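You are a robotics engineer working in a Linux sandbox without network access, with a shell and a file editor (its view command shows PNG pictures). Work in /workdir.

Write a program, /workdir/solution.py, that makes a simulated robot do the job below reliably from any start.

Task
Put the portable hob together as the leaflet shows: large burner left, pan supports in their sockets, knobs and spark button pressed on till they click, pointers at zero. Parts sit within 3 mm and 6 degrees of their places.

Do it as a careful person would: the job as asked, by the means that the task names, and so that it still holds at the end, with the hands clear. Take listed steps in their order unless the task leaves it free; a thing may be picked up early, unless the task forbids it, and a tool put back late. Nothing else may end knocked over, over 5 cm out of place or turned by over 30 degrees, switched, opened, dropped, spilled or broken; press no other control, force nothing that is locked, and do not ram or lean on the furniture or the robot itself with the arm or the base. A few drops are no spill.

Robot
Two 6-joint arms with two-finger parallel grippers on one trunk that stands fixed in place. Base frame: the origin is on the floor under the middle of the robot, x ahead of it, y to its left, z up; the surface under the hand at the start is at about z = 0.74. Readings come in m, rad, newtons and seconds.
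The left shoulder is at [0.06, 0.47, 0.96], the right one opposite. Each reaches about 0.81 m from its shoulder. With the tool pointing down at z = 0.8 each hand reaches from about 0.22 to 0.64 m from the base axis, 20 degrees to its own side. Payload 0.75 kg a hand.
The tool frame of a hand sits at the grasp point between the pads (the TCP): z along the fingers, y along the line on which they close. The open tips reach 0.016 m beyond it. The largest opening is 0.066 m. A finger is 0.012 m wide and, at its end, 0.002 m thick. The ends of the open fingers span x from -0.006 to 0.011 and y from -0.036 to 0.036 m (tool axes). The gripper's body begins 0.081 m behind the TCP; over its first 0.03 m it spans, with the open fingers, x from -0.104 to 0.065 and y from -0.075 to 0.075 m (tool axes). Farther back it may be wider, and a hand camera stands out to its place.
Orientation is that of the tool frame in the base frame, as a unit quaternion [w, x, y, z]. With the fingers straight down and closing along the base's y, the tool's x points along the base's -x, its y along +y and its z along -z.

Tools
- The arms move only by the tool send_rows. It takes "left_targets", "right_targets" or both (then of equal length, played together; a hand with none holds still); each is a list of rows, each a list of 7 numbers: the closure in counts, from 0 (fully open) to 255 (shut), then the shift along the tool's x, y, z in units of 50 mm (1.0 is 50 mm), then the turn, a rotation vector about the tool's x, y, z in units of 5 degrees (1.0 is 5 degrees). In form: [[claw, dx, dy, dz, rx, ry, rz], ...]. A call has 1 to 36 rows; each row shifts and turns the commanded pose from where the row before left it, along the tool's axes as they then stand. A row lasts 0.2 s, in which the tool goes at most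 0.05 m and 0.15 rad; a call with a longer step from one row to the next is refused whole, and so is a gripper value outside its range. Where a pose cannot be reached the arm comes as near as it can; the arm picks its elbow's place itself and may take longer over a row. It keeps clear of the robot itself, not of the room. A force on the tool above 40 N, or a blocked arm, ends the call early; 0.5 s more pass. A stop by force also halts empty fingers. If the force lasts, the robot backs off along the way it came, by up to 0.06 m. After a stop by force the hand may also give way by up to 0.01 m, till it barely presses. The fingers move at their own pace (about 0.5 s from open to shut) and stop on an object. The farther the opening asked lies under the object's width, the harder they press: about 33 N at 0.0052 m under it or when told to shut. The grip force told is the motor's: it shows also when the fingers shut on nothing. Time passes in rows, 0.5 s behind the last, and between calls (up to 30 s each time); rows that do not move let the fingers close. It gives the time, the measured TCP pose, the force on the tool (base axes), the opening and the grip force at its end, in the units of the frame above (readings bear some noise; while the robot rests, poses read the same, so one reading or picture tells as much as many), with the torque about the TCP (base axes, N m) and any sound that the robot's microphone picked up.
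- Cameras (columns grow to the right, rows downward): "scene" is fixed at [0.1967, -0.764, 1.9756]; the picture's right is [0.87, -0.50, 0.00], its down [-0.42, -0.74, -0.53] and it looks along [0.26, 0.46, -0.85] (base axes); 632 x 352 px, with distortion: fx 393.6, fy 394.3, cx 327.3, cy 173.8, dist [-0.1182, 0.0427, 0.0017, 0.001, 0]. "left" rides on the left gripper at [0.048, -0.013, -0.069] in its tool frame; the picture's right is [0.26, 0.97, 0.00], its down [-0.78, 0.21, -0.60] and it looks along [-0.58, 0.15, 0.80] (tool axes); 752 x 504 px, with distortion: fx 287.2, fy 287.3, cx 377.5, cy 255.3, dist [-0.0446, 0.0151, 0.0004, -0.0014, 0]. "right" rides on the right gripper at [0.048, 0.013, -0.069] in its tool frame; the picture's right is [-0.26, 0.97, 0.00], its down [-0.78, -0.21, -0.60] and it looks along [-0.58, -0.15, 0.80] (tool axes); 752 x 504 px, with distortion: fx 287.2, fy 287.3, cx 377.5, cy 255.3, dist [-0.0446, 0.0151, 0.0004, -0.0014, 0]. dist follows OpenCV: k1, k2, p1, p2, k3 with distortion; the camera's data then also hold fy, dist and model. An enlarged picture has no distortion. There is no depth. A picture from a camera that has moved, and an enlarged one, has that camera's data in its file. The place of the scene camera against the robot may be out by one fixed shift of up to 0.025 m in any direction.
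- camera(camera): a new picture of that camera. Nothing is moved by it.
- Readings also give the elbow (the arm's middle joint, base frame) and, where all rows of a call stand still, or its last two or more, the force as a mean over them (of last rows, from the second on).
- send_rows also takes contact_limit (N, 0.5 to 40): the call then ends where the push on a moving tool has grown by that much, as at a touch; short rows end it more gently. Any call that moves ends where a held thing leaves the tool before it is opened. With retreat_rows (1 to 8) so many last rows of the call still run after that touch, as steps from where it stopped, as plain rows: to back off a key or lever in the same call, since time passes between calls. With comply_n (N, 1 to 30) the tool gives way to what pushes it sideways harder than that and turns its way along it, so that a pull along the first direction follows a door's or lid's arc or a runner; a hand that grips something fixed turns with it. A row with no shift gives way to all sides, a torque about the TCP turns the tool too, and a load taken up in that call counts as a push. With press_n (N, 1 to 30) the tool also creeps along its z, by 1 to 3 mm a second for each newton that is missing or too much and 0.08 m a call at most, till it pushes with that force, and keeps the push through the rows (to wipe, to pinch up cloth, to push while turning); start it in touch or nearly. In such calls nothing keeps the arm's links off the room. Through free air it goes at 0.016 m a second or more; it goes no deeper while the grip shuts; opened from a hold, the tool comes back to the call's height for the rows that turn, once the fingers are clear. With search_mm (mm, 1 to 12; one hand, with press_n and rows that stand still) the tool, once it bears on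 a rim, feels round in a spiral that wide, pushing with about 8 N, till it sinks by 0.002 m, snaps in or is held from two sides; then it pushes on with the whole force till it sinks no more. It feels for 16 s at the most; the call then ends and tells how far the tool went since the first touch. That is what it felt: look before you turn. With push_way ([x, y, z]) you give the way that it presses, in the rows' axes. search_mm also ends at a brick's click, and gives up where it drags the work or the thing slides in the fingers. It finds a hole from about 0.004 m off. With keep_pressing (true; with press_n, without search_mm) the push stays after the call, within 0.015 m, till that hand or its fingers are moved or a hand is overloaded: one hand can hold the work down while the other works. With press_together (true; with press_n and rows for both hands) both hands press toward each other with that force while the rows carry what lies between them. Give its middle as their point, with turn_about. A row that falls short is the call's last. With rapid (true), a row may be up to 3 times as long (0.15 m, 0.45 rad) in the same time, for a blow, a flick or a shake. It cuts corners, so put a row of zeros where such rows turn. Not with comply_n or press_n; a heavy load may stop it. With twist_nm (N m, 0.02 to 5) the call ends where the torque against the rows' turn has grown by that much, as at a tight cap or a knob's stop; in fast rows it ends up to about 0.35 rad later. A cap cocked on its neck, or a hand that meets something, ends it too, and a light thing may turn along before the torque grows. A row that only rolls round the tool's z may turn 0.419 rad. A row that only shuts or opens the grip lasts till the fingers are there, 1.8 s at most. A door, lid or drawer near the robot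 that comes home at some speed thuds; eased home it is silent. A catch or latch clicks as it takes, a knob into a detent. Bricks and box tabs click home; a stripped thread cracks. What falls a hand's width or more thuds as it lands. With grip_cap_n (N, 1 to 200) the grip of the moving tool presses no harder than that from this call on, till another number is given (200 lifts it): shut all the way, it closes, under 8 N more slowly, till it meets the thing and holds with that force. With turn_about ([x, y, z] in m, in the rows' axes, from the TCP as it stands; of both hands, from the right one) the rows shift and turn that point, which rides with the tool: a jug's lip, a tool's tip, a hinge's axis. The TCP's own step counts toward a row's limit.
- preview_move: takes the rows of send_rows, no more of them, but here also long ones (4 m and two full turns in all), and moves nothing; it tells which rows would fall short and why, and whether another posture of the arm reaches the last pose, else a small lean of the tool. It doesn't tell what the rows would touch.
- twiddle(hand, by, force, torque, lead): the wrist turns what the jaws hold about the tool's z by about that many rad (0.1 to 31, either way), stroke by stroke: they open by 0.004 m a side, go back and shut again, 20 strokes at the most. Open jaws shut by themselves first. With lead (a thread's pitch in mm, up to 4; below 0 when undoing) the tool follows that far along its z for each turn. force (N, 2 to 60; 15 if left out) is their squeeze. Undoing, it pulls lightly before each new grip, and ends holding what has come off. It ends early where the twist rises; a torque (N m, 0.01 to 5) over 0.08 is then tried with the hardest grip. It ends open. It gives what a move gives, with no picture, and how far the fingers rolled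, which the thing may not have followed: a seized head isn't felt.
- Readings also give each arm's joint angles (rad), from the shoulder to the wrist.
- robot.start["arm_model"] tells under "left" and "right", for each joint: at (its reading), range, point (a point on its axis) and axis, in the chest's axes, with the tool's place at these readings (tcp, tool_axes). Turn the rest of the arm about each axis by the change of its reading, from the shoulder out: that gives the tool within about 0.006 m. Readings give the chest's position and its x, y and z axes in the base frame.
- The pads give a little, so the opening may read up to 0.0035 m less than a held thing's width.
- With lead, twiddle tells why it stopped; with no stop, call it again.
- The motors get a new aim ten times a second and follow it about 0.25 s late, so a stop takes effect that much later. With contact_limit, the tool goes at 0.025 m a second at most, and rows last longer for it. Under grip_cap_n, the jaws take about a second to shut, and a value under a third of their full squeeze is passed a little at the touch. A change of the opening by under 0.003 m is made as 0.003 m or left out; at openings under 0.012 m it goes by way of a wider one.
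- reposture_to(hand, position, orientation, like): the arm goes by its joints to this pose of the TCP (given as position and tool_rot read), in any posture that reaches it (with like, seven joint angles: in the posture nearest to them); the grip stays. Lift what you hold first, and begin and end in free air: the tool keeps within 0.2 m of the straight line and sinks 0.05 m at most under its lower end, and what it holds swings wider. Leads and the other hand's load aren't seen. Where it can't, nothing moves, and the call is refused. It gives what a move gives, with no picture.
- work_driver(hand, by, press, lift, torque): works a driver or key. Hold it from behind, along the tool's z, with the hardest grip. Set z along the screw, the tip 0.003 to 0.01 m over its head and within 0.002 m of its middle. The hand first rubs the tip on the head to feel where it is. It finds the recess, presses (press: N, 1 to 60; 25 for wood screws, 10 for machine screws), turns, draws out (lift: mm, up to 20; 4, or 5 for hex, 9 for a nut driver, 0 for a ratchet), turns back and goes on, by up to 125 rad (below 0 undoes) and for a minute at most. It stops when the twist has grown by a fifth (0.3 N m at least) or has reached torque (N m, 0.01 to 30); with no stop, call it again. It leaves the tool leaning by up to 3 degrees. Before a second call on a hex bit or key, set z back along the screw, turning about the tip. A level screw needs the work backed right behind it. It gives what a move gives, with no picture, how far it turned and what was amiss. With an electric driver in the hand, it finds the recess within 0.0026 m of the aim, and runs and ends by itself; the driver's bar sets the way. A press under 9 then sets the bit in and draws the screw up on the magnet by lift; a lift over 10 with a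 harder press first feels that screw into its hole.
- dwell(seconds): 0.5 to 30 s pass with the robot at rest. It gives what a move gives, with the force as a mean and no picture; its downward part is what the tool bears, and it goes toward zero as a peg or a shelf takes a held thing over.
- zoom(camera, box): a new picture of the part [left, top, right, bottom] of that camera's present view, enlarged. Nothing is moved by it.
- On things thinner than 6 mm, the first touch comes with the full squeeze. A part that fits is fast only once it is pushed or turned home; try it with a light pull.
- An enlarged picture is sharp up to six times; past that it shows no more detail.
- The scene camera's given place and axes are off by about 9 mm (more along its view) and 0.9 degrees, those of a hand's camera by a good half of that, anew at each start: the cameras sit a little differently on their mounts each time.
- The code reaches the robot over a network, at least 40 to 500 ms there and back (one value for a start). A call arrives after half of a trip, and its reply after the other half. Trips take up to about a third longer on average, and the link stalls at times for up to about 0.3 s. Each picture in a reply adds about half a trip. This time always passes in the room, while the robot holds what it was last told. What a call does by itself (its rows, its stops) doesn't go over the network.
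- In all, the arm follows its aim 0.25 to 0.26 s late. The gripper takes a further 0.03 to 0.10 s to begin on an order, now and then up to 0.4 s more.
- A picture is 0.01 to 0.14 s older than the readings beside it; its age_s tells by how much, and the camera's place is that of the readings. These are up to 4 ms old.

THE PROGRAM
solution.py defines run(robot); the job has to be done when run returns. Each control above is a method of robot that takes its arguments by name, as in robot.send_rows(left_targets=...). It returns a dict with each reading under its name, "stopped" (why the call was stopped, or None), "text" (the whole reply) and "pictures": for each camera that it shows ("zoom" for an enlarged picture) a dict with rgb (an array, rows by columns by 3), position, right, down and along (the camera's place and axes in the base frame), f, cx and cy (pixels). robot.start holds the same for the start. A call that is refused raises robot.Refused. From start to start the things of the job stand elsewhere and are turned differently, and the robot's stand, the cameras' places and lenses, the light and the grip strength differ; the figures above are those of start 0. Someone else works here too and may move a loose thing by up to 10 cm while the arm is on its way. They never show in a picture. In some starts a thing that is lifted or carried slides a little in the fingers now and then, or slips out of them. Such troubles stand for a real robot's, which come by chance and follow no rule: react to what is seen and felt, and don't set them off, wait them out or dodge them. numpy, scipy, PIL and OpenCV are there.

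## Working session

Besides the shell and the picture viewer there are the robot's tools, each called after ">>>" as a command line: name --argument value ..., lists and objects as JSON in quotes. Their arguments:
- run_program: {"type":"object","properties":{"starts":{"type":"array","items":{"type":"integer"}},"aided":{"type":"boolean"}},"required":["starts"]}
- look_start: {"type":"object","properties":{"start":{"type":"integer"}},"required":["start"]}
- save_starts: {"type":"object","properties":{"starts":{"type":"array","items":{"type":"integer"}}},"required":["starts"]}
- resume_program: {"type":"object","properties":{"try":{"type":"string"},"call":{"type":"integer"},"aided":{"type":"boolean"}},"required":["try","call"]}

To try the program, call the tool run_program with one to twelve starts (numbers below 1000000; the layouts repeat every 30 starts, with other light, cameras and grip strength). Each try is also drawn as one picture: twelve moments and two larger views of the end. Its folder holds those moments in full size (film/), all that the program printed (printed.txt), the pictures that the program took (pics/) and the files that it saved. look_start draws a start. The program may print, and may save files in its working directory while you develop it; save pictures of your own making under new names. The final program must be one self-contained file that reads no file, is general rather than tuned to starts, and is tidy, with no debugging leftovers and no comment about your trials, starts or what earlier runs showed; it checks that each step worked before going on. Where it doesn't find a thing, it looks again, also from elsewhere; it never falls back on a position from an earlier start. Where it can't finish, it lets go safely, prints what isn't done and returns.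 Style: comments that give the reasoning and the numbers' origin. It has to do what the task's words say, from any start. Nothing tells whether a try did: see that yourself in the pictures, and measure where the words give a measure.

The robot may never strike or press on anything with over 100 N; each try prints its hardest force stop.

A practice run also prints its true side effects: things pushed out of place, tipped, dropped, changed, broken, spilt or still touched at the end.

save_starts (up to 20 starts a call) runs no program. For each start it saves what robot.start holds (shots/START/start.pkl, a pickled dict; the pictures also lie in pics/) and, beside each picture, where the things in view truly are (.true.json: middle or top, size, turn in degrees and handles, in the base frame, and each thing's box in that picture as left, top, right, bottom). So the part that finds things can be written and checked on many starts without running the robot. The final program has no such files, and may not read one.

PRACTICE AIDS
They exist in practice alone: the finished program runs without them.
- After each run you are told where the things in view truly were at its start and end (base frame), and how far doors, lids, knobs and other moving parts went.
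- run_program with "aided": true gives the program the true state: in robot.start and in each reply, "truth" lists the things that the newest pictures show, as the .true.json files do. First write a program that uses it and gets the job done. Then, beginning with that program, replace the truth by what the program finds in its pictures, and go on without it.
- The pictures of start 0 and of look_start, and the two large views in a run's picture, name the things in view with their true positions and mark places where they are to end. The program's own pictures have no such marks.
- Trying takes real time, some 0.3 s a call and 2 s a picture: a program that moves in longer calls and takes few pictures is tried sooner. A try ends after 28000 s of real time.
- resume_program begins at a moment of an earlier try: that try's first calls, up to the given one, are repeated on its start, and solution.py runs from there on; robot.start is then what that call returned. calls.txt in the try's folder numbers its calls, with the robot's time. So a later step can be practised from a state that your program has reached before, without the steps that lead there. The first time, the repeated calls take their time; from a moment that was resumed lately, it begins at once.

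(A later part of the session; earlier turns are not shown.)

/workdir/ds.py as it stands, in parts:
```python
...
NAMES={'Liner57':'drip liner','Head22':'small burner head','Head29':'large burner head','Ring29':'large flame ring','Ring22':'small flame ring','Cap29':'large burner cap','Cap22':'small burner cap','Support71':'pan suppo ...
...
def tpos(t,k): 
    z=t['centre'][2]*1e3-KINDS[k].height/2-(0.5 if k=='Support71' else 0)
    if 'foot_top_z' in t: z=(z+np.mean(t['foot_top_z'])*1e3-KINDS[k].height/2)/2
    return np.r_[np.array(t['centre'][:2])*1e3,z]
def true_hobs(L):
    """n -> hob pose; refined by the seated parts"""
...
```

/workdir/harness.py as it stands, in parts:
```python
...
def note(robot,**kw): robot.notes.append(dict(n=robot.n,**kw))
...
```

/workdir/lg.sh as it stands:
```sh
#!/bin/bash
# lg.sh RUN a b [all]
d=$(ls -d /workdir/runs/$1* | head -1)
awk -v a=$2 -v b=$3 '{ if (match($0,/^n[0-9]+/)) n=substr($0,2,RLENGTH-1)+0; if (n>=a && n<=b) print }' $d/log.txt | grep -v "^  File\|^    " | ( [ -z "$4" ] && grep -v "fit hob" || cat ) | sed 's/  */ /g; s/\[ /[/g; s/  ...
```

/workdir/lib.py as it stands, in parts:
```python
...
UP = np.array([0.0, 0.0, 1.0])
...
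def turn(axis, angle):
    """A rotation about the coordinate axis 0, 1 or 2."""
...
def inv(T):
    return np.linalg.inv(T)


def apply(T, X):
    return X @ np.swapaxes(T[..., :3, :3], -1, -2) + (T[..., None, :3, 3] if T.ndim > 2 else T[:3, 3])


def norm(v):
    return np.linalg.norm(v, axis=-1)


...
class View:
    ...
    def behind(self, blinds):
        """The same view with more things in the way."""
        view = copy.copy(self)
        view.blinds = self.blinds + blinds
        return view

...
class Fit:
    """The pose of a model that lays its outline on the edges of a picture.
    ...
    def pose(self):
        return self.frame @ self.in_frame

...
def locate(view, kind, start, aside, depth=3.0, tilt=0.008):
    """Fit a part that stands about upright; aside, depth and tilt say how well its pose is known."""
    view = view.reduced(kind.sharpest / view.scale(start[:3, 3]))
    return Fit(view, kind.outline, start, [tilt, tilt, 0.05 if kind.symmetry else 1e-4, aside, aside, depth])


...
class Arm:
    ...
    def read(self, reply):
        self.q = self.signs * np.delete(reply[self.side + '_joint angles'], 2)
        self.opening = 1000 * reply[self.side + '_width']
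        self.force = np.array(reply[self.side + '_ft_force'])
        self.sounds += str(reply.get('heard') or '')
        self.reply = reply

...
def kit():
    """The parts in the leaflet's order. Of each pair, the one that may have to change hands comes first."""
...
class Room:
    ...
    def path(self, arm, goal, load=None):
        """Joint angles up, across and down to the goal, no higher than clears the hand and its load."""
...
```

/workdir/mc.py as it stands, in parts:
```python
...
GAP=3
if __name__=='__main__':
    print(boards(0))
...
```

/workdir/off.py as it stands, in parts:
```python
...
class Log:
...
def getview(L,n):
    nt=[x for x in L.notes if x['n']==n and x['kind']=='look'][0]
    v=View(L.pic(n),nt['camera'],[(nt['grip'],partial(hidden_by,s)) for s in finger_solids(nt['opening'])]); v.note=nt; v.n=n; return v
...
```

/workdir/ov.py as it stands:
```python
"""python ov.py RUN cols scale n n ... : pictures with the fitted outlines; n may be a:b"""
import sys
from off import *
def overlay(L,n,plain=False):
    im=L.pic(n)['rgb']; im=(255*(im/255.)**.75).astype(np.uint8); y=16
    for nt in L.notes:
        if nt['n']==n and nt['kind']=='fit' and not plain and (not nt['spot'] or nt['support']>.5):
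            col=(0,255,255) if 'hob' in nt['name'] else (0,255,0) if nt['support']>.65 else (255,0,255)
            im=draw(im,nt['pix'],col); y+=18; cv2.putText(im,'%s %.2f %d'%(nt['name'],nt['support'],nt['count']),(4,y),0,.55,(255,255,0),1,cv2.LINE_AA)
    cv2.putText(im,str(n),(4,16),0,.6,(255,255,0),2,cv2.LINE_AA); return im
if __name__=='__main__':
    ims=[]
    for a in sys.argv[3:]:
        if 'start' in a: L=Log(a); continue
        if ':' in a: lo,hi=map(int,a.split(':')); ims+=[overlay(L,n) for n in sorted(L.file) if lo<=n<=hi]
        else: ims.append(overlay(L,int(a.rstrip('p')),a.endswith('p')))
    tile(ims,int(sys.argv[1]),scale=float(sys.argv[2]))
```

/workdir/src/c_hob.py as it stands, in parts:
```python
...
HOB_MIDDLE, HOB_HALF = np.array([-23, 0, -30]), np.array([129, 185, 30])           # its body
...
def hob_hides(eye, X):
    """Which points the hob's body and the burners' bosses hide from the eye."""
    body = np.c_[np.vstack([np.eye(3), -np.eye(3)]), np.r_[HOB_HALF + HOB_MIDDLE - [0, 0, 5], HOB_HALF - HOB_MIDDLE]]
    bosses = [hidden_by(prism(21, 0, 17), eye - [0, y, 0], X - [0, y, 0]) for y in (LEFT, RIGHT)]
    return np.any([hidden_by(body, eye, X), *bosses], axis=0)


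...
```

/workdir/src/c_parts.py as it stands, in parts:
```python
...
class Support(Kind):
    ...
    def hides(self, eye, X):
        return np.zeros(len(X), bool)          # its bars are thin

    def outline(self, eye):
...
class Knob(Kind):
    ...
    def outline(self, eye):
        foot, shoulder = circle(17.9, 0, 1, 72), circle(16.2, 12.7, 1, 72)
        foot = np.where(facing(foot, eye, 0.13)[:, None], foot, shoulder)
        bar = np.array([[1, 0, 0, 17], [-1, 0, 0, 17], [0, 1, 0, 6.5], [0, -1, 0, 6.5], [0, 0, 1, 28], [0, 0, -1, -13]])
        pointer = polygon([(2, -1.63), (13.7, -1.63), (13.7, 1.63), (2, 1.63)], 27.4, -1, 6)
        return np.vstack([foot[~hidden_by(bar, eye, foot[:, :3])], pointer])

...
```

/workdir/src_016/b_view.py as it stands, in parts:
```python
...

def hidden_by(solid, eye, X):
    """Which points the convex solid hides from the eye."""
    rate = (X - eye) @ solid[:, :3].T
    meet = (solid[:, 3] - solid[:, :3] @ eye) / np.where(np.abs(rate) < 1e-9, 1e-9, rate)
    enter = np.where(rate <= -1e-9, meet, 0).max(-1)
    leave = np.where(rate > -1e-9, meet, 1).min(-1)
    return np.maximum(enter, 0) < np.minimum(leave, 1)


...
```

View /workdir/v/m.png

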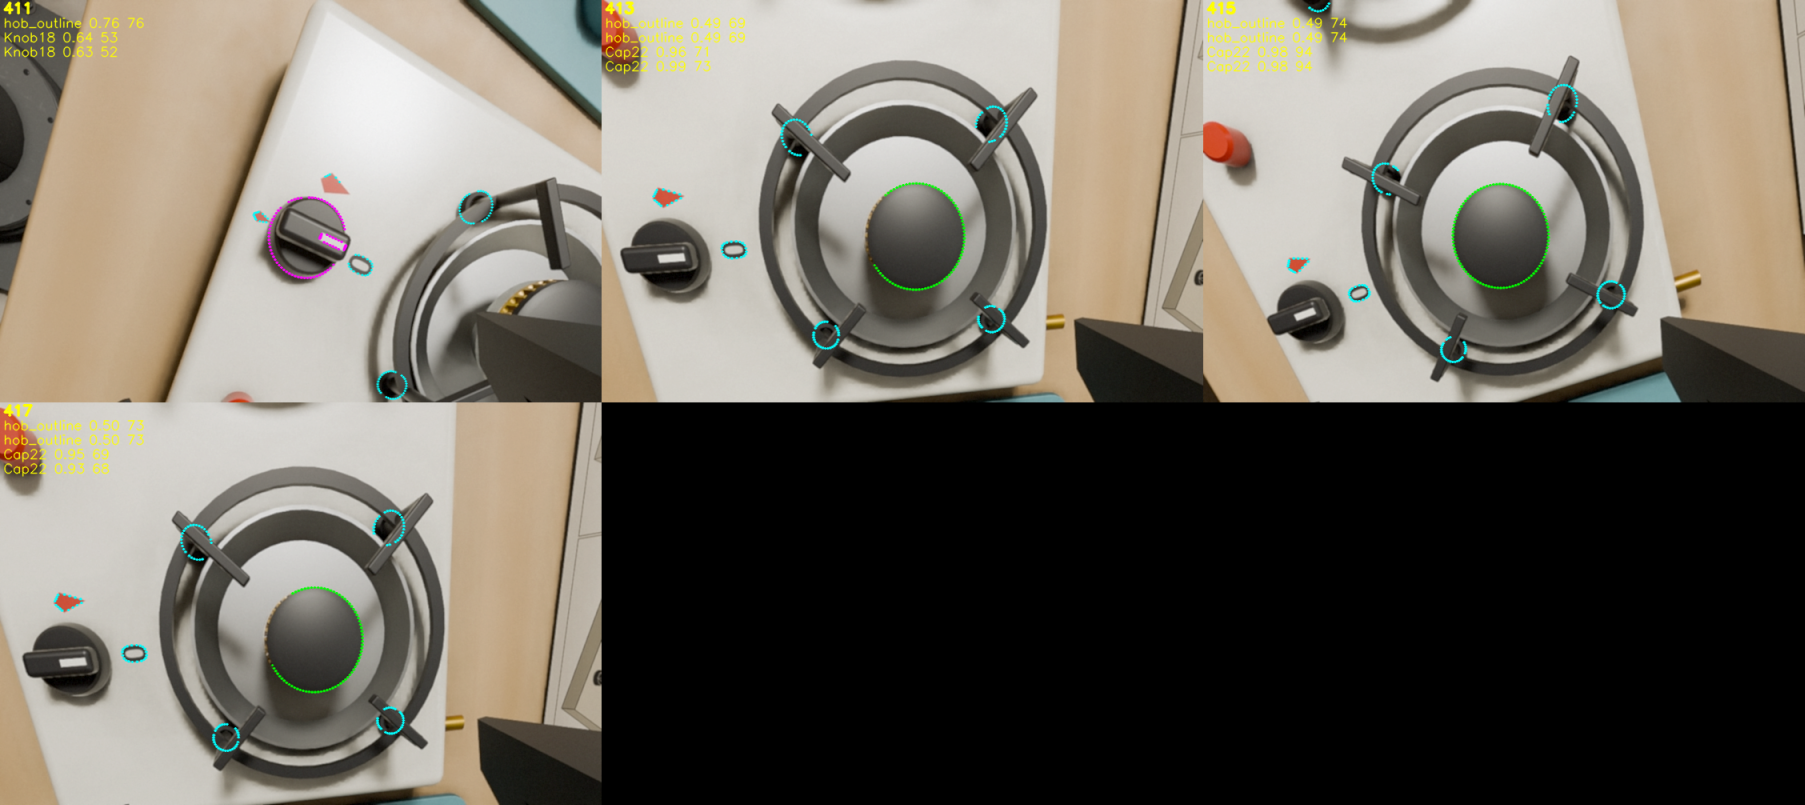

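```bash
cd /workdir && cp -r src src_020 && cat ds.py off.py && python - <<'E'
import re
def sub(f,a,b,n=1):
    s=open(f).read(); assert s.count(a)==n,(f,a,s.count(a)); open(f,'w').write(s.replace(a,b))
sub('src/b_view.py','''def hidden_by(solid''','''def box(low, high):
    """A box between two corners as a convex solid."""
    return np.c_[np.vstack([np.eye(3), -np.eye(3)]), np.r_[high, np.negative(low)]]


def hidden_by(solid''')
sub('src/c_hob.py','''    body = np.c_[np.vstack([np.eye(3), -np.eye(3)]), np.r_[HOB_HALF + HOB_MIDDLE - [0, 0, 5], HOB_HALF - HOB_MIDDLE]]
''','''    body = box(HOB_MIDDLE - HOB_HALF, HOB_MIDDLE + HOB_HALF - 5 * UP)
''')
sub('src/c_parts.py','''        bar = np.array([[1, 0, 0, 17], [-1, 0, 0, 17], [0, 1, 0, 6.5], [0, -1, 0, 6.5], [0, 0, 1, 28], [0, 0, -1, -13]])
''','''        bar = box([-17, -6.5, 13], [17, 6.5, 28])
''')
sub('src/c_parts.py','''        return np.zeros(len(X), bool)          # its bars are thin
''','''        under, over = (norm((X + (eye - X) * (z - X[:, 2:]) / (eye[2] - X[:, 2:]))[:, :2]) for z in (19, 26))
        hoop = (np.minimum(under, over) < 72) & (np.maximum(under, over) > 64) & (X[:, 2] < 19)
        prong, leg = box([35, -3.3, 53], [72, 3.3, 62]), box([64, -3.8, 0], [72, 3.8, 53])
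        quarters = turn(2, np.arange(4) * np.pi / 2)
        return np.any([hoop] + [hidden_by(bar, apply(T, eye), apply(T, X)) for T in quarters for bar in (prong, leg)], axis=0)
''')
E
python build.py
```

```text
"""dataset of placements from aided runs: sequences of held looks, with truth in the hob frame"""
import re
from off import *
NAMES={'Liner57':'drip liner','Head22':'small burner head','Head29':'large burner head','Ring29':'large flame ring','Ring22':'small flame ring','Cap29':'large burner cap','Cap22':'small burner cap','Support71':'pan support','Knob18':'hob knob','Button9':'spark button'}
BYNAME={v:k for k,v in NAMES.items()}
def tpos(t,k): 
    z=t['centre'][2]*1e3-KINDS[k].height/2-(0.5 if k=='Support71' else 0)
    if 'foot_top_z' in t: z=(z+np.mean(t['foot_top_z'])*1e3-KINDS[k].height/2)/2
    return np.r_[np.array(t['centre'][:2])*1e3,z]
def true_hobs(L):
    """n -> hob pose; refined by the seated parts"""
    raw={}; P={}
    for n,name,kw,r in L.log:
        tr=r.get('truth') or []; h=[t for t in tr if t['name']=='portable hob']
        if name!='zoom' or not h: continue
        key=(*h[0]['centre'][:2],h[0]['yaw']); raw[n]=key
        H=shift(key[0]*1e3,key[1]*1e3,HOB_TOP)@turn(2,(key[2]+90)*DEG)@shift(26,0,0)
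        for t in tr:
            k=BYNAME.get(t['name'])
            if k and k[:4] in('Head','Ring','Knob','Butt','Line') and t['tilt']==0:
                p=apply(inv(H),tpos(t,k)); s=np.array([-120*(p[0]<-60),90*round(p[1]/90),28*(k[:4]=='Ring')])
                if norm(p-s)<3.5 and abs(p[1])<100: P.setdefault(key,{})[k,s[1]]=(s,tpos(t,k))
    out={}
    for key in set(raw.values()):
        H=shift(key[0]*1e3,key[1]*1e3,HOB_TOP)@turn(2,(key[2]+90)*DEG)@shift(26,0,0); ps=list(P.get(key,{}).values())
        f=lambda x:np.concatenate([x/[.7,.7,.7*DEG]]+[(apply(H@shift(x[0],x[1],0)@turn(2,x[2]),s.astype(float))-p)[:2]/.7 for s,p in ps])
        x=least_squares(f,np.zeros(3)).x; out[key]=H@shift(x[0],x[1],0)@turn(2,x[2])
    return {n:out[k] for n,k in raw.items()}
def sequences(run):
    for d in sorted(glob.glob('/workdir/runs/'+run+'*')):
        L=Log(d); TH=true_hobs(L); goals=[]
        for l in open(d+'/log.txt'):
            if ' ROUTE ' in l: goals.append((int(l.split()[0][1:]),np.array([float(x) for x in l.split('[')[1].strip(']\n').split()])))
        looks={x['n']:x for x in L.notes if x['kind']=='look'}; seqs={}
        for x in L.notes:
            if x['kind']=='fit' and not x['spot'] and x['name'] in NAMES and goals and x['n']>goals[0][0]:
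                g=[g for g in goals if g[0]<x['n']][-1]; s=seqs.setdefault(g[0],dict(L=L,tag=os.path.basename(d),kind=x['name'],goal=g[1],steps=[]))
                if x['name']!=s['kind']: continue
                n=x['n']; lk=looks[n]; st=dict(n=n,held=bool(x.get('held')),start=x['start'],pose=x['pose'],grip=lk['grip'],hob=lk['hob'],support=x['support'],q=lk['q'],side=lk['side'])
                st['phase']='held' if st['held'] else 'after' if any(t['held'] for t in s['steps']) else 'pick'
                if n in TH:
                    F=lk['hob']@inv(TH[n]); things=[(BYNAME[t['name']],t) for t in L.by[n][3]['truth'] if t['name'] in BYNAME]
                    poses=[(k,F@shift(tpos(t,k))@turn(2,(t['yaw']+90)*DEG),t) for k,t in things]
                    mine=[p for p in poses if p[0]==s['kind'] and norm((p[1]-x['pose'])[:3,3])<25]
                    if mine:
                        st['true']=apply(inv(lk['hob']),mine[0][1][:3,3]); st['tilt']=mine[0][2]['tilt']; st['yaw']=yaw_of(inv(lk['hob'])@mine[0][1])
                        st['others']=[(p[1],p[0]) for p in poses if p is not mine[0]]
                s['steps'].append(st)
        yield from seqs.values()
from lib import *
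import pickle,json,os,glob
np.set_printoptions(precision=2,suppress=True,linewidth=220)
class Log:
    def __init__(s,d):
        s.d=d if os.path.isdir(d) else glob.glob(f'/workdir/runs/{d}*')[0]; x=pickle.load(open(s.d+'/log.pkl','rb')); s.start=x['start']; s.log=x['log']; s.notes=x['notes']; s.by={l[0]:l for l in s.log}
        s.files=sorted(glob.glob(s.d+'/pics/*_zoom.png')); zs=[l[0] for l in s.log if l[1]=='zoom']; s.file=dict(zip(zs,s.files[-len(zs):] if zs else []))
    def pic(s,n):
        p=dict(s.by[n][3]['pictures']['zoom']); p['rgb']=cv2.imread(s.file[n])[...,::-1].copy(); return p
def draw(rgb,pts,col=(0,255,0),scale=1,gamma=1):
    im=np.clip(rgb,0,255); im=(255*(im/255.)**gamma).astype(np.uint8); im=cv2.resize(im,None,fx=scale,fy=scale,interpolation=cv2.INTER_CUBIC)
    for u in np.asarray(pts).reshape(-1,2):
        if np.all(np.abs(u)<5000): cv2.circle(im,tuple(np.round(((u+0.5)*scale-0.5)*16).astype(int)),14,col,-1,cv2.LINE_AA,4)
    return im
def tile(ims,cols,out='/workdir/v/m.png',scale=1):
    h=max(i.shape[0] for i in ims);w=max(i.shape[1] for i in ims);M=np.zeros((h*((len(ims)+cols-1)//cols),w*cols,3),np.uint8)
    for k,i in enumerate(ims): M[k//cols*h:k//cols*h+i.shape[0],k%cols*w:k%cols*w+i.shape[1]]=i
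    if scale!=1: M=cv2.resize(M,None,fx=scale,fy=scale,interpolation=cv2.INTER_AREA)
    cv2.imwrite(out,M[...,::-1])
def fitshape(views,shape,x0,free,reach=(3,2,1.5),show=True):
    """views: (view,pose); shape(x,eye)->outline; returns x"""
    x=np.array(x0,float); free=np.array(free)
    for rc in reach:
        data=[]
        for v,T in views:
            eye=apply(inv(T),v.eye); o=moved(T,shape(x,eye)); m=v.sees(o[:,:3])
            if m.sum()<6: continue
            pix,n,clear=v.edges(o[m],rc); m[m]=clear; data.append((v,T,eye,m,pix[clear],n[clear]))
        def res(y):
            z=x.copy(); z[free]=y
            return np.concatenate([np.sum((v.project(apply(T,shape(z,eye)[m,:3]))-pix)*n,1) for v,T,eye,m,pix,n in data])
        s=least_squares(res,x[free],loss='cauchy',f_scale=.4,diff_step=1e-4,x_scale=1); x[free]=s.x
    if show: print(x,'n',len(s.fun),'inl %.2f'%np.mean(np.abs(s.fun)<.8),'med %.2f'%np.median(np.abs(s.fun)))
    return x
def getview(L,n):
    nt=[x for x in L.notes if x['n']==n and x['kind']=='look'][0]
    v=View(L.pic(n),nt['camera'],[(nt['grip'],partial(hidden_by,s)) for s in finger_solids(nt['opening'])]); v.note=nt; v.n=n; return v
KINDS={type(p.kind).__name__+str(int(p.kind.radius)):p.kind for p in kit()}
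def fitsof(runs,name,spot=False,minsup=0):
    for r in runs:
        for d in sorted(glob.glob('/workdir/runs/'+r+'*')):
            L=Log(d); last={}
            for nt in L.notes:
                if nt['kind']=='fit' and nt['name']==name and nt['spot']==spot and nt['support']>=minsup: last[nt['n'],tuple(np.round(nt['pose'][:2,3]/30)) if spot else 0]=nt
            for (n,_),nt in last.items():
                v=getview(L,n); v.tag=os.path.basename(d)[4:]+':%d'%n; yield v,nt
def show(v,fit,text='',crop=True):
    o=fit.outline(); u=v.project(o[:,:3]); rgb=v.rgb
    k=1
    if crop and len(u):
        c=(u.max(0)+u.min(0))/2; h=max(np.ptp(u,axis=0).max()*.62,20); k=190/h
        rgb=cv2.warpAffine(rgb,np.array([[k,0,190-k*c[0]],[0,k,190-k*c[1]]]),(380,380),flags=cv2.INTER_CUBIC); u=(u-c)*k+190
    im=draw(rgb,u,gamma=.7); cv2.putText(im,'%s %.2f %d %s'%(getattr(v,'tag',''),fit.support,fit.count,text),(4,16),0,.5,(255,255,0),1,cv2.LINE_AA); return im
def bundle(items,shape,x0,level,yaw=False,sharp=3,rounds=3,names=None,zs=1.):
    """items: (view,start); shape(x,eye)->outline with fixed length or (outline,mask)"""
    from scipy.sparse import lil_matrix
    x=np.array(x0,float); items=[(v.reduced(sharp/v.scale(T[:3,3])),shift(T[0,3],T[1,3],level)@turn(2,yaw_of(T))) for v,T in items]
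    sig=np.array([.006,.006,.1 if yaw else 1e-3,5,5,zs])
    def sh(x,e):
        o=shape(x,e); return o if isinstance(o,tuple) else (o,np.ones(len(o),bool))
    for r in range(rounds):
        fits=[Fit(v,lambda e:(lambda o,m:o[m])(*sh(x,e)),T,sig*[1,1,.5,.6,.6,1]) for v,T in items]; data=[]
        for (v,T),f in zip(items,fits):
            if f.support<(.3 if r==0 else .5): continue
            e=apply(inv(f.pose),v.eye); o,m=sh(x,e); o=moved(f.pose,o); m=m&v.sees(o[:,:3]); pix,n,c=v.edges(o[m],4 if r==0 else 2.5); m[m]=c; data.append((v,T,vector_of(inv(T)@f.pose),e,m,pix[c],n[c]))
        def res(y):
            out=[]
            for i,(v,T,_,e,m,pix,n) in enumerate(data):
                p=y[len(x)+6*i:][:6]; out+=[np.sum((v.project(apply(T@pose_of(p),sh(y[:len(x)],e)[0][m,:3]))-pix)*n,1),p/sig*.6]
            return np.concatenate(out)
        S=lil_matrix((sum(d[4].sum()+6 for d in data),len(x)+6*len(data))); S[:,:len(x)]=1; k=0
        for i,d in enumerate(data): n=d[4].sum()+6; S[k:k+n,len(x)+6*i:len(x)+6*i+6]=1; k+=n
        s=least_squares(res,np.r_[x,np.concatenate([d[2] for d in data])],jac_sparsity=S,loss='soft_l1',f_scale=.5,x_scale='jac',max_nfev=25); x=s.x[:len(x)]
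    print(' '.join('%s=%.2f'%a for a in zip(names.split(),x)),'| views',len(data),'med %.2f'%np.median(np.abs(s.fun)),'sup',np.round(np.percentile([f.support for f in fits],[0,25,50]),2),'z sd %.2f'%np.std(s.x[len(x)+5::6]))
    return x,[(v,f) for (v,T),f in zip(items,fits)]
def items(name,runs=['014']): return [(v,nt['pose'] if nt['support']>.6 else nt['start']) for v,nt in fitsof(runs,name)]
```

```bash
cd /workdir && cat > ev9.py <<'E'
"""review pictures: hob support and seat offsets against truth"""
from ds import *
import sys
from multiprocessing import Pool
cv2.setNumThreads(1)
def run(d):
    L=Log(d); TH=true_hobs(L); out=[]; lines=open(d+'/log.txt').read().split('\n')
    first=[int(l.split()[0][1:]) for l in lines if 'SEATED? left knob True' in l][0]
    parts=kit()
    for l in lines:
        if 'SEATED?' not in l: continue
        n=int(l.split()[0][1:]); p=[p for p in parts if p.name in l][0]
        if n not in L.file or n not in TH or not(n>first or 'support' in p.name and 'True' in l): continue
        v=getview(L,n); H=v.note['hob']; F=H@inv(TH[n])
        done=parts if n>first else parts[:parts.index(p)+1]
        res=[]
        for mode in(0,1):
            bl=[(H@o.seat,o.kind.hides) for o in done if mode or 'support' not in o.name]
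            f=Fit(v.behind(bl),hob_outline,H,[.006,.006,.006,3,3,1.5],H@p.seat)
            hob=f.pose if f.support>.6 and f.count>15 else H
            seat=hob@p.seat; vv=v.behind([b for b,o in zip([(H@o.seat,o.kind.hides) for o in done],done) if o is not p and (mode or 'support' not in o.name)]+[(H,hob_hides)])
            snug=locate(vv,p.kind,seat,1.2,.3,.003); k=type(p.kind).__name__+str(int(p.kind.radius))
            tr=[apply(inv(TH[n]),tpos(t,k))-p.seat[:3,3] for t in L.by[n][3]['truth'] if t['name']==NAMES[k]]
            tr=min(tr,key=norm) if tr else np.full(3,np.nan)
            m=apply(inv(hob),snug.pose[:3,3])-p.seat[:3,3]
            res+=[f.support,f.count,snug.support,snug.count,norm(m[:2]),norm((m-tr)[:2])]
        out.append((os.path.basename(d),n,k,res,norm(tr[:2])))
    return out
if __name__=='__main__':
    R=sum(Pool(2).map(run,sorted(glob.glob('runs/019*')+glob.glob('runs/020*'))),[])
    for k in sorted({r[2] for r in R}):
        A=np.array([r[3] for r in R if r[2]==k])
        for m in(0,6): print(k,len(A),'new' if m else 'old','hob sup',np.percentile(A[:,m],[0,10,50]),'n',np.percentile(A[:,m+1],[0,50]),'sup',np.percentile(A[:,m+2],[0,50]),'n',np.percentile(A[:,m+3],[0,50]),'aside',np.percentile(A[:,m+4],[50,100]),'err',np.nanpercentile(A[:,m+5],[50,90,100]))
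    for r in R:
        if r[3][6]<.62 or r[3][11]>1.5 or r[3][10]>2.2: print(r[:3],np.array(r[3]),'%.1f'%r[4])
E
time python ev9.py
```

```text
Button9 18 old hob sup [0.64 0.69 0.74] n [55. 80.] sup [0.75 0.83] n [54. 60.] aside [0.12 0.21] err [0.47 0.69 0.77]
Button9 18 new hob sup [0.9  0.92 0.94] n [51. 74.] sup [0.75 0.83] n [54. 60.] aside [0.11 0.22] err [0.46 0.69 0.76]
Cap22 19 old hob sup [0.46 0.47 0.51] n [63. 91.] sup [0.95 0.99] n [70. 95.] aside [0.89 3.08] err [0.73 1.09 1.21]
Cap22 19 new hob sup [0.82 0.85 0.89] n [43. 66.] sup [0.9  0.99] n [69. 95.] aside [0.87 1.99] err [0.39 0.79 1.16]
Cap29 18 old hob sup [0.38 0.47 0.56] n [53. 78.] sup [0.42 0.8 ] n [35.  49.5] aside [1.1 2.5] err [0.99 1.77 2.04]
Cap29 18 new hob sup [0.57 0.8  0.87] n [39.  60.5] sup [0.55 0.87] n [44. 54.] aside [0.77 2.22] err [0.53 1.1  1.32]
Knob18 36 old hob sup [0.71 0.73 0.77] n [63.  77.5] sup [0.6  0.81] n [48.  66.5] aside [0.27 0.84] err [0.52 0.84 0.92]
Knob18 36 new hob sup [0.86 0.91 0.95] n [49. 69.] sup [0.59 0.81] n [48. 67.] aside [0.27 0.77] err [0.51 0.85 0.91]
Support71 72 old hob sup [0.24 0.37 0.52] n [18. 69.] sup [0.52 0.7 ] n [ 81. 155.] aside [0.91 3.24] err [0.79 1.61 3.11]
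Support71 72 new hob sup [0.71 0.77 0.89] n [12.  50.5] sup [0.36 0.69] n [ 61.  156.5] aside [0.68 2.12] err [0.49 0.87 1.66]
('020_start23', 292, 'Support71') [ 0.44 29.    0.52 87.    2.12  1.66  0.72 13.    0.52 87.    2.12  1.66] 0.6
('020_start25', 385, 'Cap29') [ 0.47 63.    0.87 55.    2.22  1.32  0.57 39.    0.87 55.    2.22  1.32] 1.5
real	0m55.965s
user	1m44.156s
sys	0m2.532s
```

```bash
cd /workdir && sed -i 's/if r\[3\]\[6\]<.62 or/if r[3][8]<.58 or r[3][6]<.62 or/' ev9.py && python ev9.py | tail -n +13
```

```text
('020_start18', 273, 'Support71') [ 0.33 18.    0.55 90.    0.32  0.61  0.88 15.    0.55 90.    0.32  0.61] 0.7
('020_start19', 317, 'Support71') [  0.42  29.     0.64 116.     0.55   1.28   0.95  21.     0.57  95.     0.41   0.43] 0.7
('020_start21', 299, 'Support71') [  0.65  66.     0.63 122.     0.1    0.32   0.96  48.     0.56 101.     0.24   0.23] 0.4
('020_start23', 292, 'Support71') [ 0.44 29.    0.52 87.    2.12  1.66  0.72 13.    0.52 87.    2.12  1.66] 0.6
('020_start25', 385, 'Cap29') [ 0.47 63.    0.87 55.    2.22  1.32  0.57 39.    0.87 55.    2.22  1.32] 1.5
('020_start29', 415, 'Cap29') [ 0.58 82.    0.78 47.    1.91  1.42  0.87 61.    0.55 53.    0.6   1.29] 0.7
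```

```bash
cd /workdir && python ev9.py | tail -n +11 | head -2; cat ev6.py ev7.py
```

```text
('019_start14', 343, 'Support71') [ 0.45 33.    0.56 95.    0.39  0.64  0.79 22.    0.36 61.    0.76  0.97] 0.4
('019_start15', 301, 'Support71') [ 0.47 23.    0.56 81.    0.66  0.15  0.88 15.    0.56 81.    0.66  0.15] 0.7
"""each entry step: estimated offsets before and after, truth"""
from ds import *
import sys,pickle
kind=sys.argv[1]
for run in sys.argv[2:]:
    HB=pickle.load(open('/tmp/hob%s.pkl'%run,'rb'))
    for s in sequences(run):
        if not s['kind'].startswith(kind): continue
        k=KINDS[s['kind']]; H=[st for st in s['steps'] if st['phase']=='held' and 'true' in st]
        lines=open(s['L'].d+'/log.txt').read().split('\n'); est={int(l.split()[0][1:]):np.array([float(x) for x in l.split('[')[1].strip(']').split()]) for l in lines if 'held vs seat' in l}
        mv={int(l.split()[0][1:]):l for l in lines if ' mv ' in l}
        for a,b in zip(H,H[1:]):
            m=mv.get(b['n']-1,'')
            if re.search(r'mv . 2 by',m):
                nxt=[c for c in H if c['n']>b['n']]; again=any(re.search(r'mv . 2 by',mv.get(c['n']-1,'')) for c in nxt)
                print('MISS' if again else 'ok  ',s['tag'][2:].replace('_start','/'),b['n'],a['side'][0],'est',est[a['n']][3:].round(1),est[b['n']].round(1),'true',(a['true']-s['goal']).round(1),(b['true']-s['goal']).round(1),re.sub(' +',' ',m[m.index('err'):m.index('dq')]),'q2 %.2f'%a['q'][2])
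"""final approach of the picks"""
import sys,glob,re,os,numpy as np,collections
C=collections.Counter()
for run in sys.argv[1:]:
  for d in sorted(glob.glob('/workdir/runs/'+run+'*')):
    seq=[]; name=''
    for l in open(d+'/log.txt'):
        if ' ROUTE ' in l: name=re.search(r'ROUTE (.*?) (left|right) az',l)[1]
        if ' fit ' in l: seq=[]
        elif ' mv ' in l: seq.append([[float(x) for x in g.split()] for g in re.findall(r'\[(.*?)\]',l)[:2]])
        elif 'opening (0,)' in l:
            C[len(seq)]+=1
            if len(seq)>2: print(os.path.basename(d)[2:],l.split()[0],name,' '.join('%+.0f:(%.0f %.0f %.1f)'%(b[2],*e) for b,e in seq))
print(sorted(C.items()))
```

```bash
cd /workdir && python ev7.py 019 020; ./lg.sh 019_start14 330 350 all; python ov.py 2 0.9 019_start14 343 343p
```

```text
9_start15 n134 small burner head -6:(-0 -0 2.0) -14:(2 -1 4.9) -5:(0 0 0.2)
9_start16 n137 small burner head -3:(-2 -4 -7.7) +8:(2 0 4.3) -17:(0 1 1.1)
9_start17 n348 right knob -20:(-1 -0 -2.4) +2:(2 1 2.6) -3:(-1 -0 -1.8)
9_start17 n374 spark button -20:(1 -2 -2.5) +2:(-1 -1 -3.0) +3:(0 0 -0.2)
9_start9 n156 small burner head -0:(1 -1 -0.2) +0:(1 -1 1.1) -14:(-1 -0 -0.2)
9_start9 n179 large burner head -3:(2 -1 0.9) -1:(-1 -0 -0.0) -12:(-0 -0 -0.7)
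0_start18 n177 large flame ring -17:(2 3 5.9) -6:(3 2 6.1) -6:(3 3 5.1) -5:(2 3 4.5)
0_start18 n240 small burner cap -6:(0 3 0.5) -0:(-0 2 -1.2) +1:(-0 2 0.2) -12:(-0 1 2.2)
0_start18 n282 right pan support -19:(-2 1 -3.7) +4:(-1 0 -2.8) +3:(-1 -0 -2.5) +2:(-1 0 -1.0)
0_start21 n329 right knob -18:(-1 -1 -3.3) +3:(1 2 5.7) -6:(-0 -2 -3.2) +3:(1 -0 2.9)
0_start22 n153 small burner head -13:(-1 -0 -3.1) +3:(2 0 3.1) -3:(-1 -1 -3.0) +3:(1 1 6.8)
0_start24 n53 right drip liner -17:(-1 1 -2.6) +3:(-2 -1 -2.4) +2:(0 -1 -0.7)
0_start24 n77 right drip liner -4:(1 -1 -2.1) +2:(3 -1 4.0) -4:(0 -2 -2.4) +2:(2 1 2.7) -15:(-1 0 0.0)
0_start24 n153 small burner head -0:(0 -2 2.5) -15:(-1 -3 -7.3) +7:(3 2 4.2) -4:(-1 2 1.8)
0_start24 n217 small flame ring -4:(2 1 1.5) -2:(-1 -0 -0.2) -13:(-2 -0 -1.0)
0_start25 n94 left drip liner -4:(-0 0 -2.3) +2:(-1 0 -2.0) -10:(1 1 1.6)
0_start25 n117 small burner head -2:(2 2 0.5) -0:(1 -0 1.3) -14:(-1 -0 -1.1)
0_start26 n181 small burner head -13:(-2 -0 -6.4) +6:(3 3 10.8) -11:(-2 -1 -5.7) +6:(2 1 11.1)
0_start27 n154 small burner head -13:(-0 -0 -4.7) +5:(1 0 5.4) -5:(0 -0 -1.2)
0_start27 n237 large burner cap -1:(1 -0 -1.4) -10:(2 -0 2.1) -2:(-0 2 -0.1) +0:(-0 -0 0.1)
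0_start28 n52 right drip liner -3:(0 1 -1.5) +2:(0 0 -2.2) -10:(0 -0 1.0)
0_start28 n74 right drip liner -6:(-0 -1 -1.5) -11:(-1 3 -1.2) +1:(-0 -0 -0.8)
0_start28 n265 left pan support -4:(1 -2 1.8) -2:(1 -0 0.8) -16:(-2 1 -3.5) +4:(-0 2 -0.3)
0_start28 n326 right knob -4:(2 -2 -1.6) +2:(1 0 3.4) -19:(-0 0 -1.1)
[(1, 213), (2, 56), (3, 14), (4, 9), (5, 1)]
n330 t794 mv r 1 by [1.1 1. -18.8] err [0.2 -1.5 -0.5] dq [0 0 0 -9 -4 6] F [1 -1 2] w 18.5
n331 t796 opening (0,) 4.4 33.0
n332 t798 mv r 1 by [0. 0. 18.5] err [-2.3 -0. -4.1] dq [0 6 2 -5 3 2] F [8 -2 -5] w 4.4
n333 t804 mv r 3 by [-50.2 465.9 67.3] err [-1.5 -0.5 -6.5] dq [2 12 -5 -3 9 3] F [1 1 1] w 4.4
n334 t804 held Support71 sup 0.65 n 68 d [0.2 -0.1 -0.] [-0. -0.1 -0.6]
n334 t804 fit hob_outline sup 0.68 n 64 d [0. -0.3 0.] [0.2 -0.5 1.3]
n334 t804 held vs seat [-0. 1.1 -0.1 -2.1 0.7 24.5]
n335 t807 mv r 1 by [1.5 0.2 -3.8] err [-0.4 -0.6 -2.3] dq [0 9 -12 -3 14 2] F [10 10 -3] w 4.4
n336 t807 held Support71 sup 0.62 n 65 d [0. 0. 0.] [-0. -0. -0.]
n336 t807 fit hob_outline sup 0.66 n 61 d [-0. 0. -0.] [-0.5 0.4 -0.9]
n336 t807 held vs seat [-0.1 0.6 -0.1 -1.1 -1. 19.7]
n337 t810 mv r 1 by [-0.1 1. -6.6] err [0.2 -1.1 0.3] dq [0 -2 1 -4 2 3] F [5 4 -1] w 4.4
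n338 t810 held Support71 sup 0.58 n 61 d [0. 0. 0.] [0. 0. -0.]
n338 t810 fit hob_outline sup 0.62 n 58 d [0.1 0. 0.] [-0. 0.1 0.]
n338 t810 held vs seat [-0.2 0.2 -0.2 -0.8 -1.3 13.5]
n339 t815 mv r 2 by [-0.2 1.1 -15.2] err [0.2 0.4 1.9] dq [2 0 -6 -7 6 6] F [-1 -2 4] w 4.4
n340 t815 held Support71 sup 0.52 n 55 d [-0. -0. 0.2] [-0.1 0.2 0.1]
n340 t815 fit hob_outline sup 0.52 n 48 d [-0.1 0. -0.] [-0. 0.2 0.3]
n340 t815 fit hob_outline sup 0.50 n 46 d [0. 0.1 0.] [-0.2 0.2 0.2]
n340 t815 fit hob_outline sup 0.52 n 48 d [0. 0.2 0.1] [-0.2 0.3 -0.1]
n340 t815 held vs seat [-0.1 -0. -0.2 0.6 0. 0.4]
n341 t818 opening (18.0,) 18.5 0.2
n342 t821 mv r 1 by [0. 0. 33.] err [-0. -0.4 3.7] dq [0 -6 -1 -2 5 0] F [8 7 -1] w 18.5
n343 t821 fit hob_outline sup 0.42 n 31 d [0. -0.1 0.1] [0.3 0.2 -0.6]
n343 t821 fit hob_outline sup 0.44 n 32 d [0.1 0.3 0.1] [0. 0.2 -1.1]
n343 t821 fit hob_outline sup 0.44 n 32 d [0.2 0.2 0.1] [0.1 0.2 -1.1]
n343 t821 fit Support71 sup 0.58 n 97 d [0.1 0. 0.3] [0.6 -0.1 0.1]
n343 t821 fit Support71 sup 0.57 n 97 d [-0.1 -0. 0.] [0.7 -0.1 0.]
n343 t821 SEATED? left pan support True [0.6 0.1 0.1]
CHECKPOINT 343
n343 t821 SEATED? right pan support False [311.7 -49.8 2.]
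n343 t821 ROUTE right pan support right az-133 lean 25 top -> az -45 lean 25 top [0. -90. 0.]
n344 t828 mv r 3 by [-56.9 -405. -46.8] err [-2.6 -1.4 0.6] dq [-3 -6 10 1 0 -2] F [0 0 2] w 18.5
n345 t828 fit Support71 sup 0.75 n 136 d [-0.1 -0.3 -0.1] [-0.8 -0.6 1.5]
n346 t831 mv r 1 by [2.6 0.4 -17.1] err [-0.2 -0.2 -0.4] dq [0 2 -1 0 2 3] F [0 0 2] w 18.5
n347 t831 fit Support71 sup 0.73 n 112 d [-0.2 -0.3 -0.] [-0. -0.1 0.2]
n348 t834 mv r 1 by [0.3 0.1 -18.3] err [-1.2 -0.2 -2.6] dq [0 3 5 0 -6 3] F [0 -1 2] w 18.5
n349 t836 mv r 1 by [1.2 0.2 2.6] err [1.2 0.1 1.9] dq [0 1 -9 0 8 3] F [-1 -1 -3] w 18.5
n350 t838 opening (0,) 4.4 32.8
```

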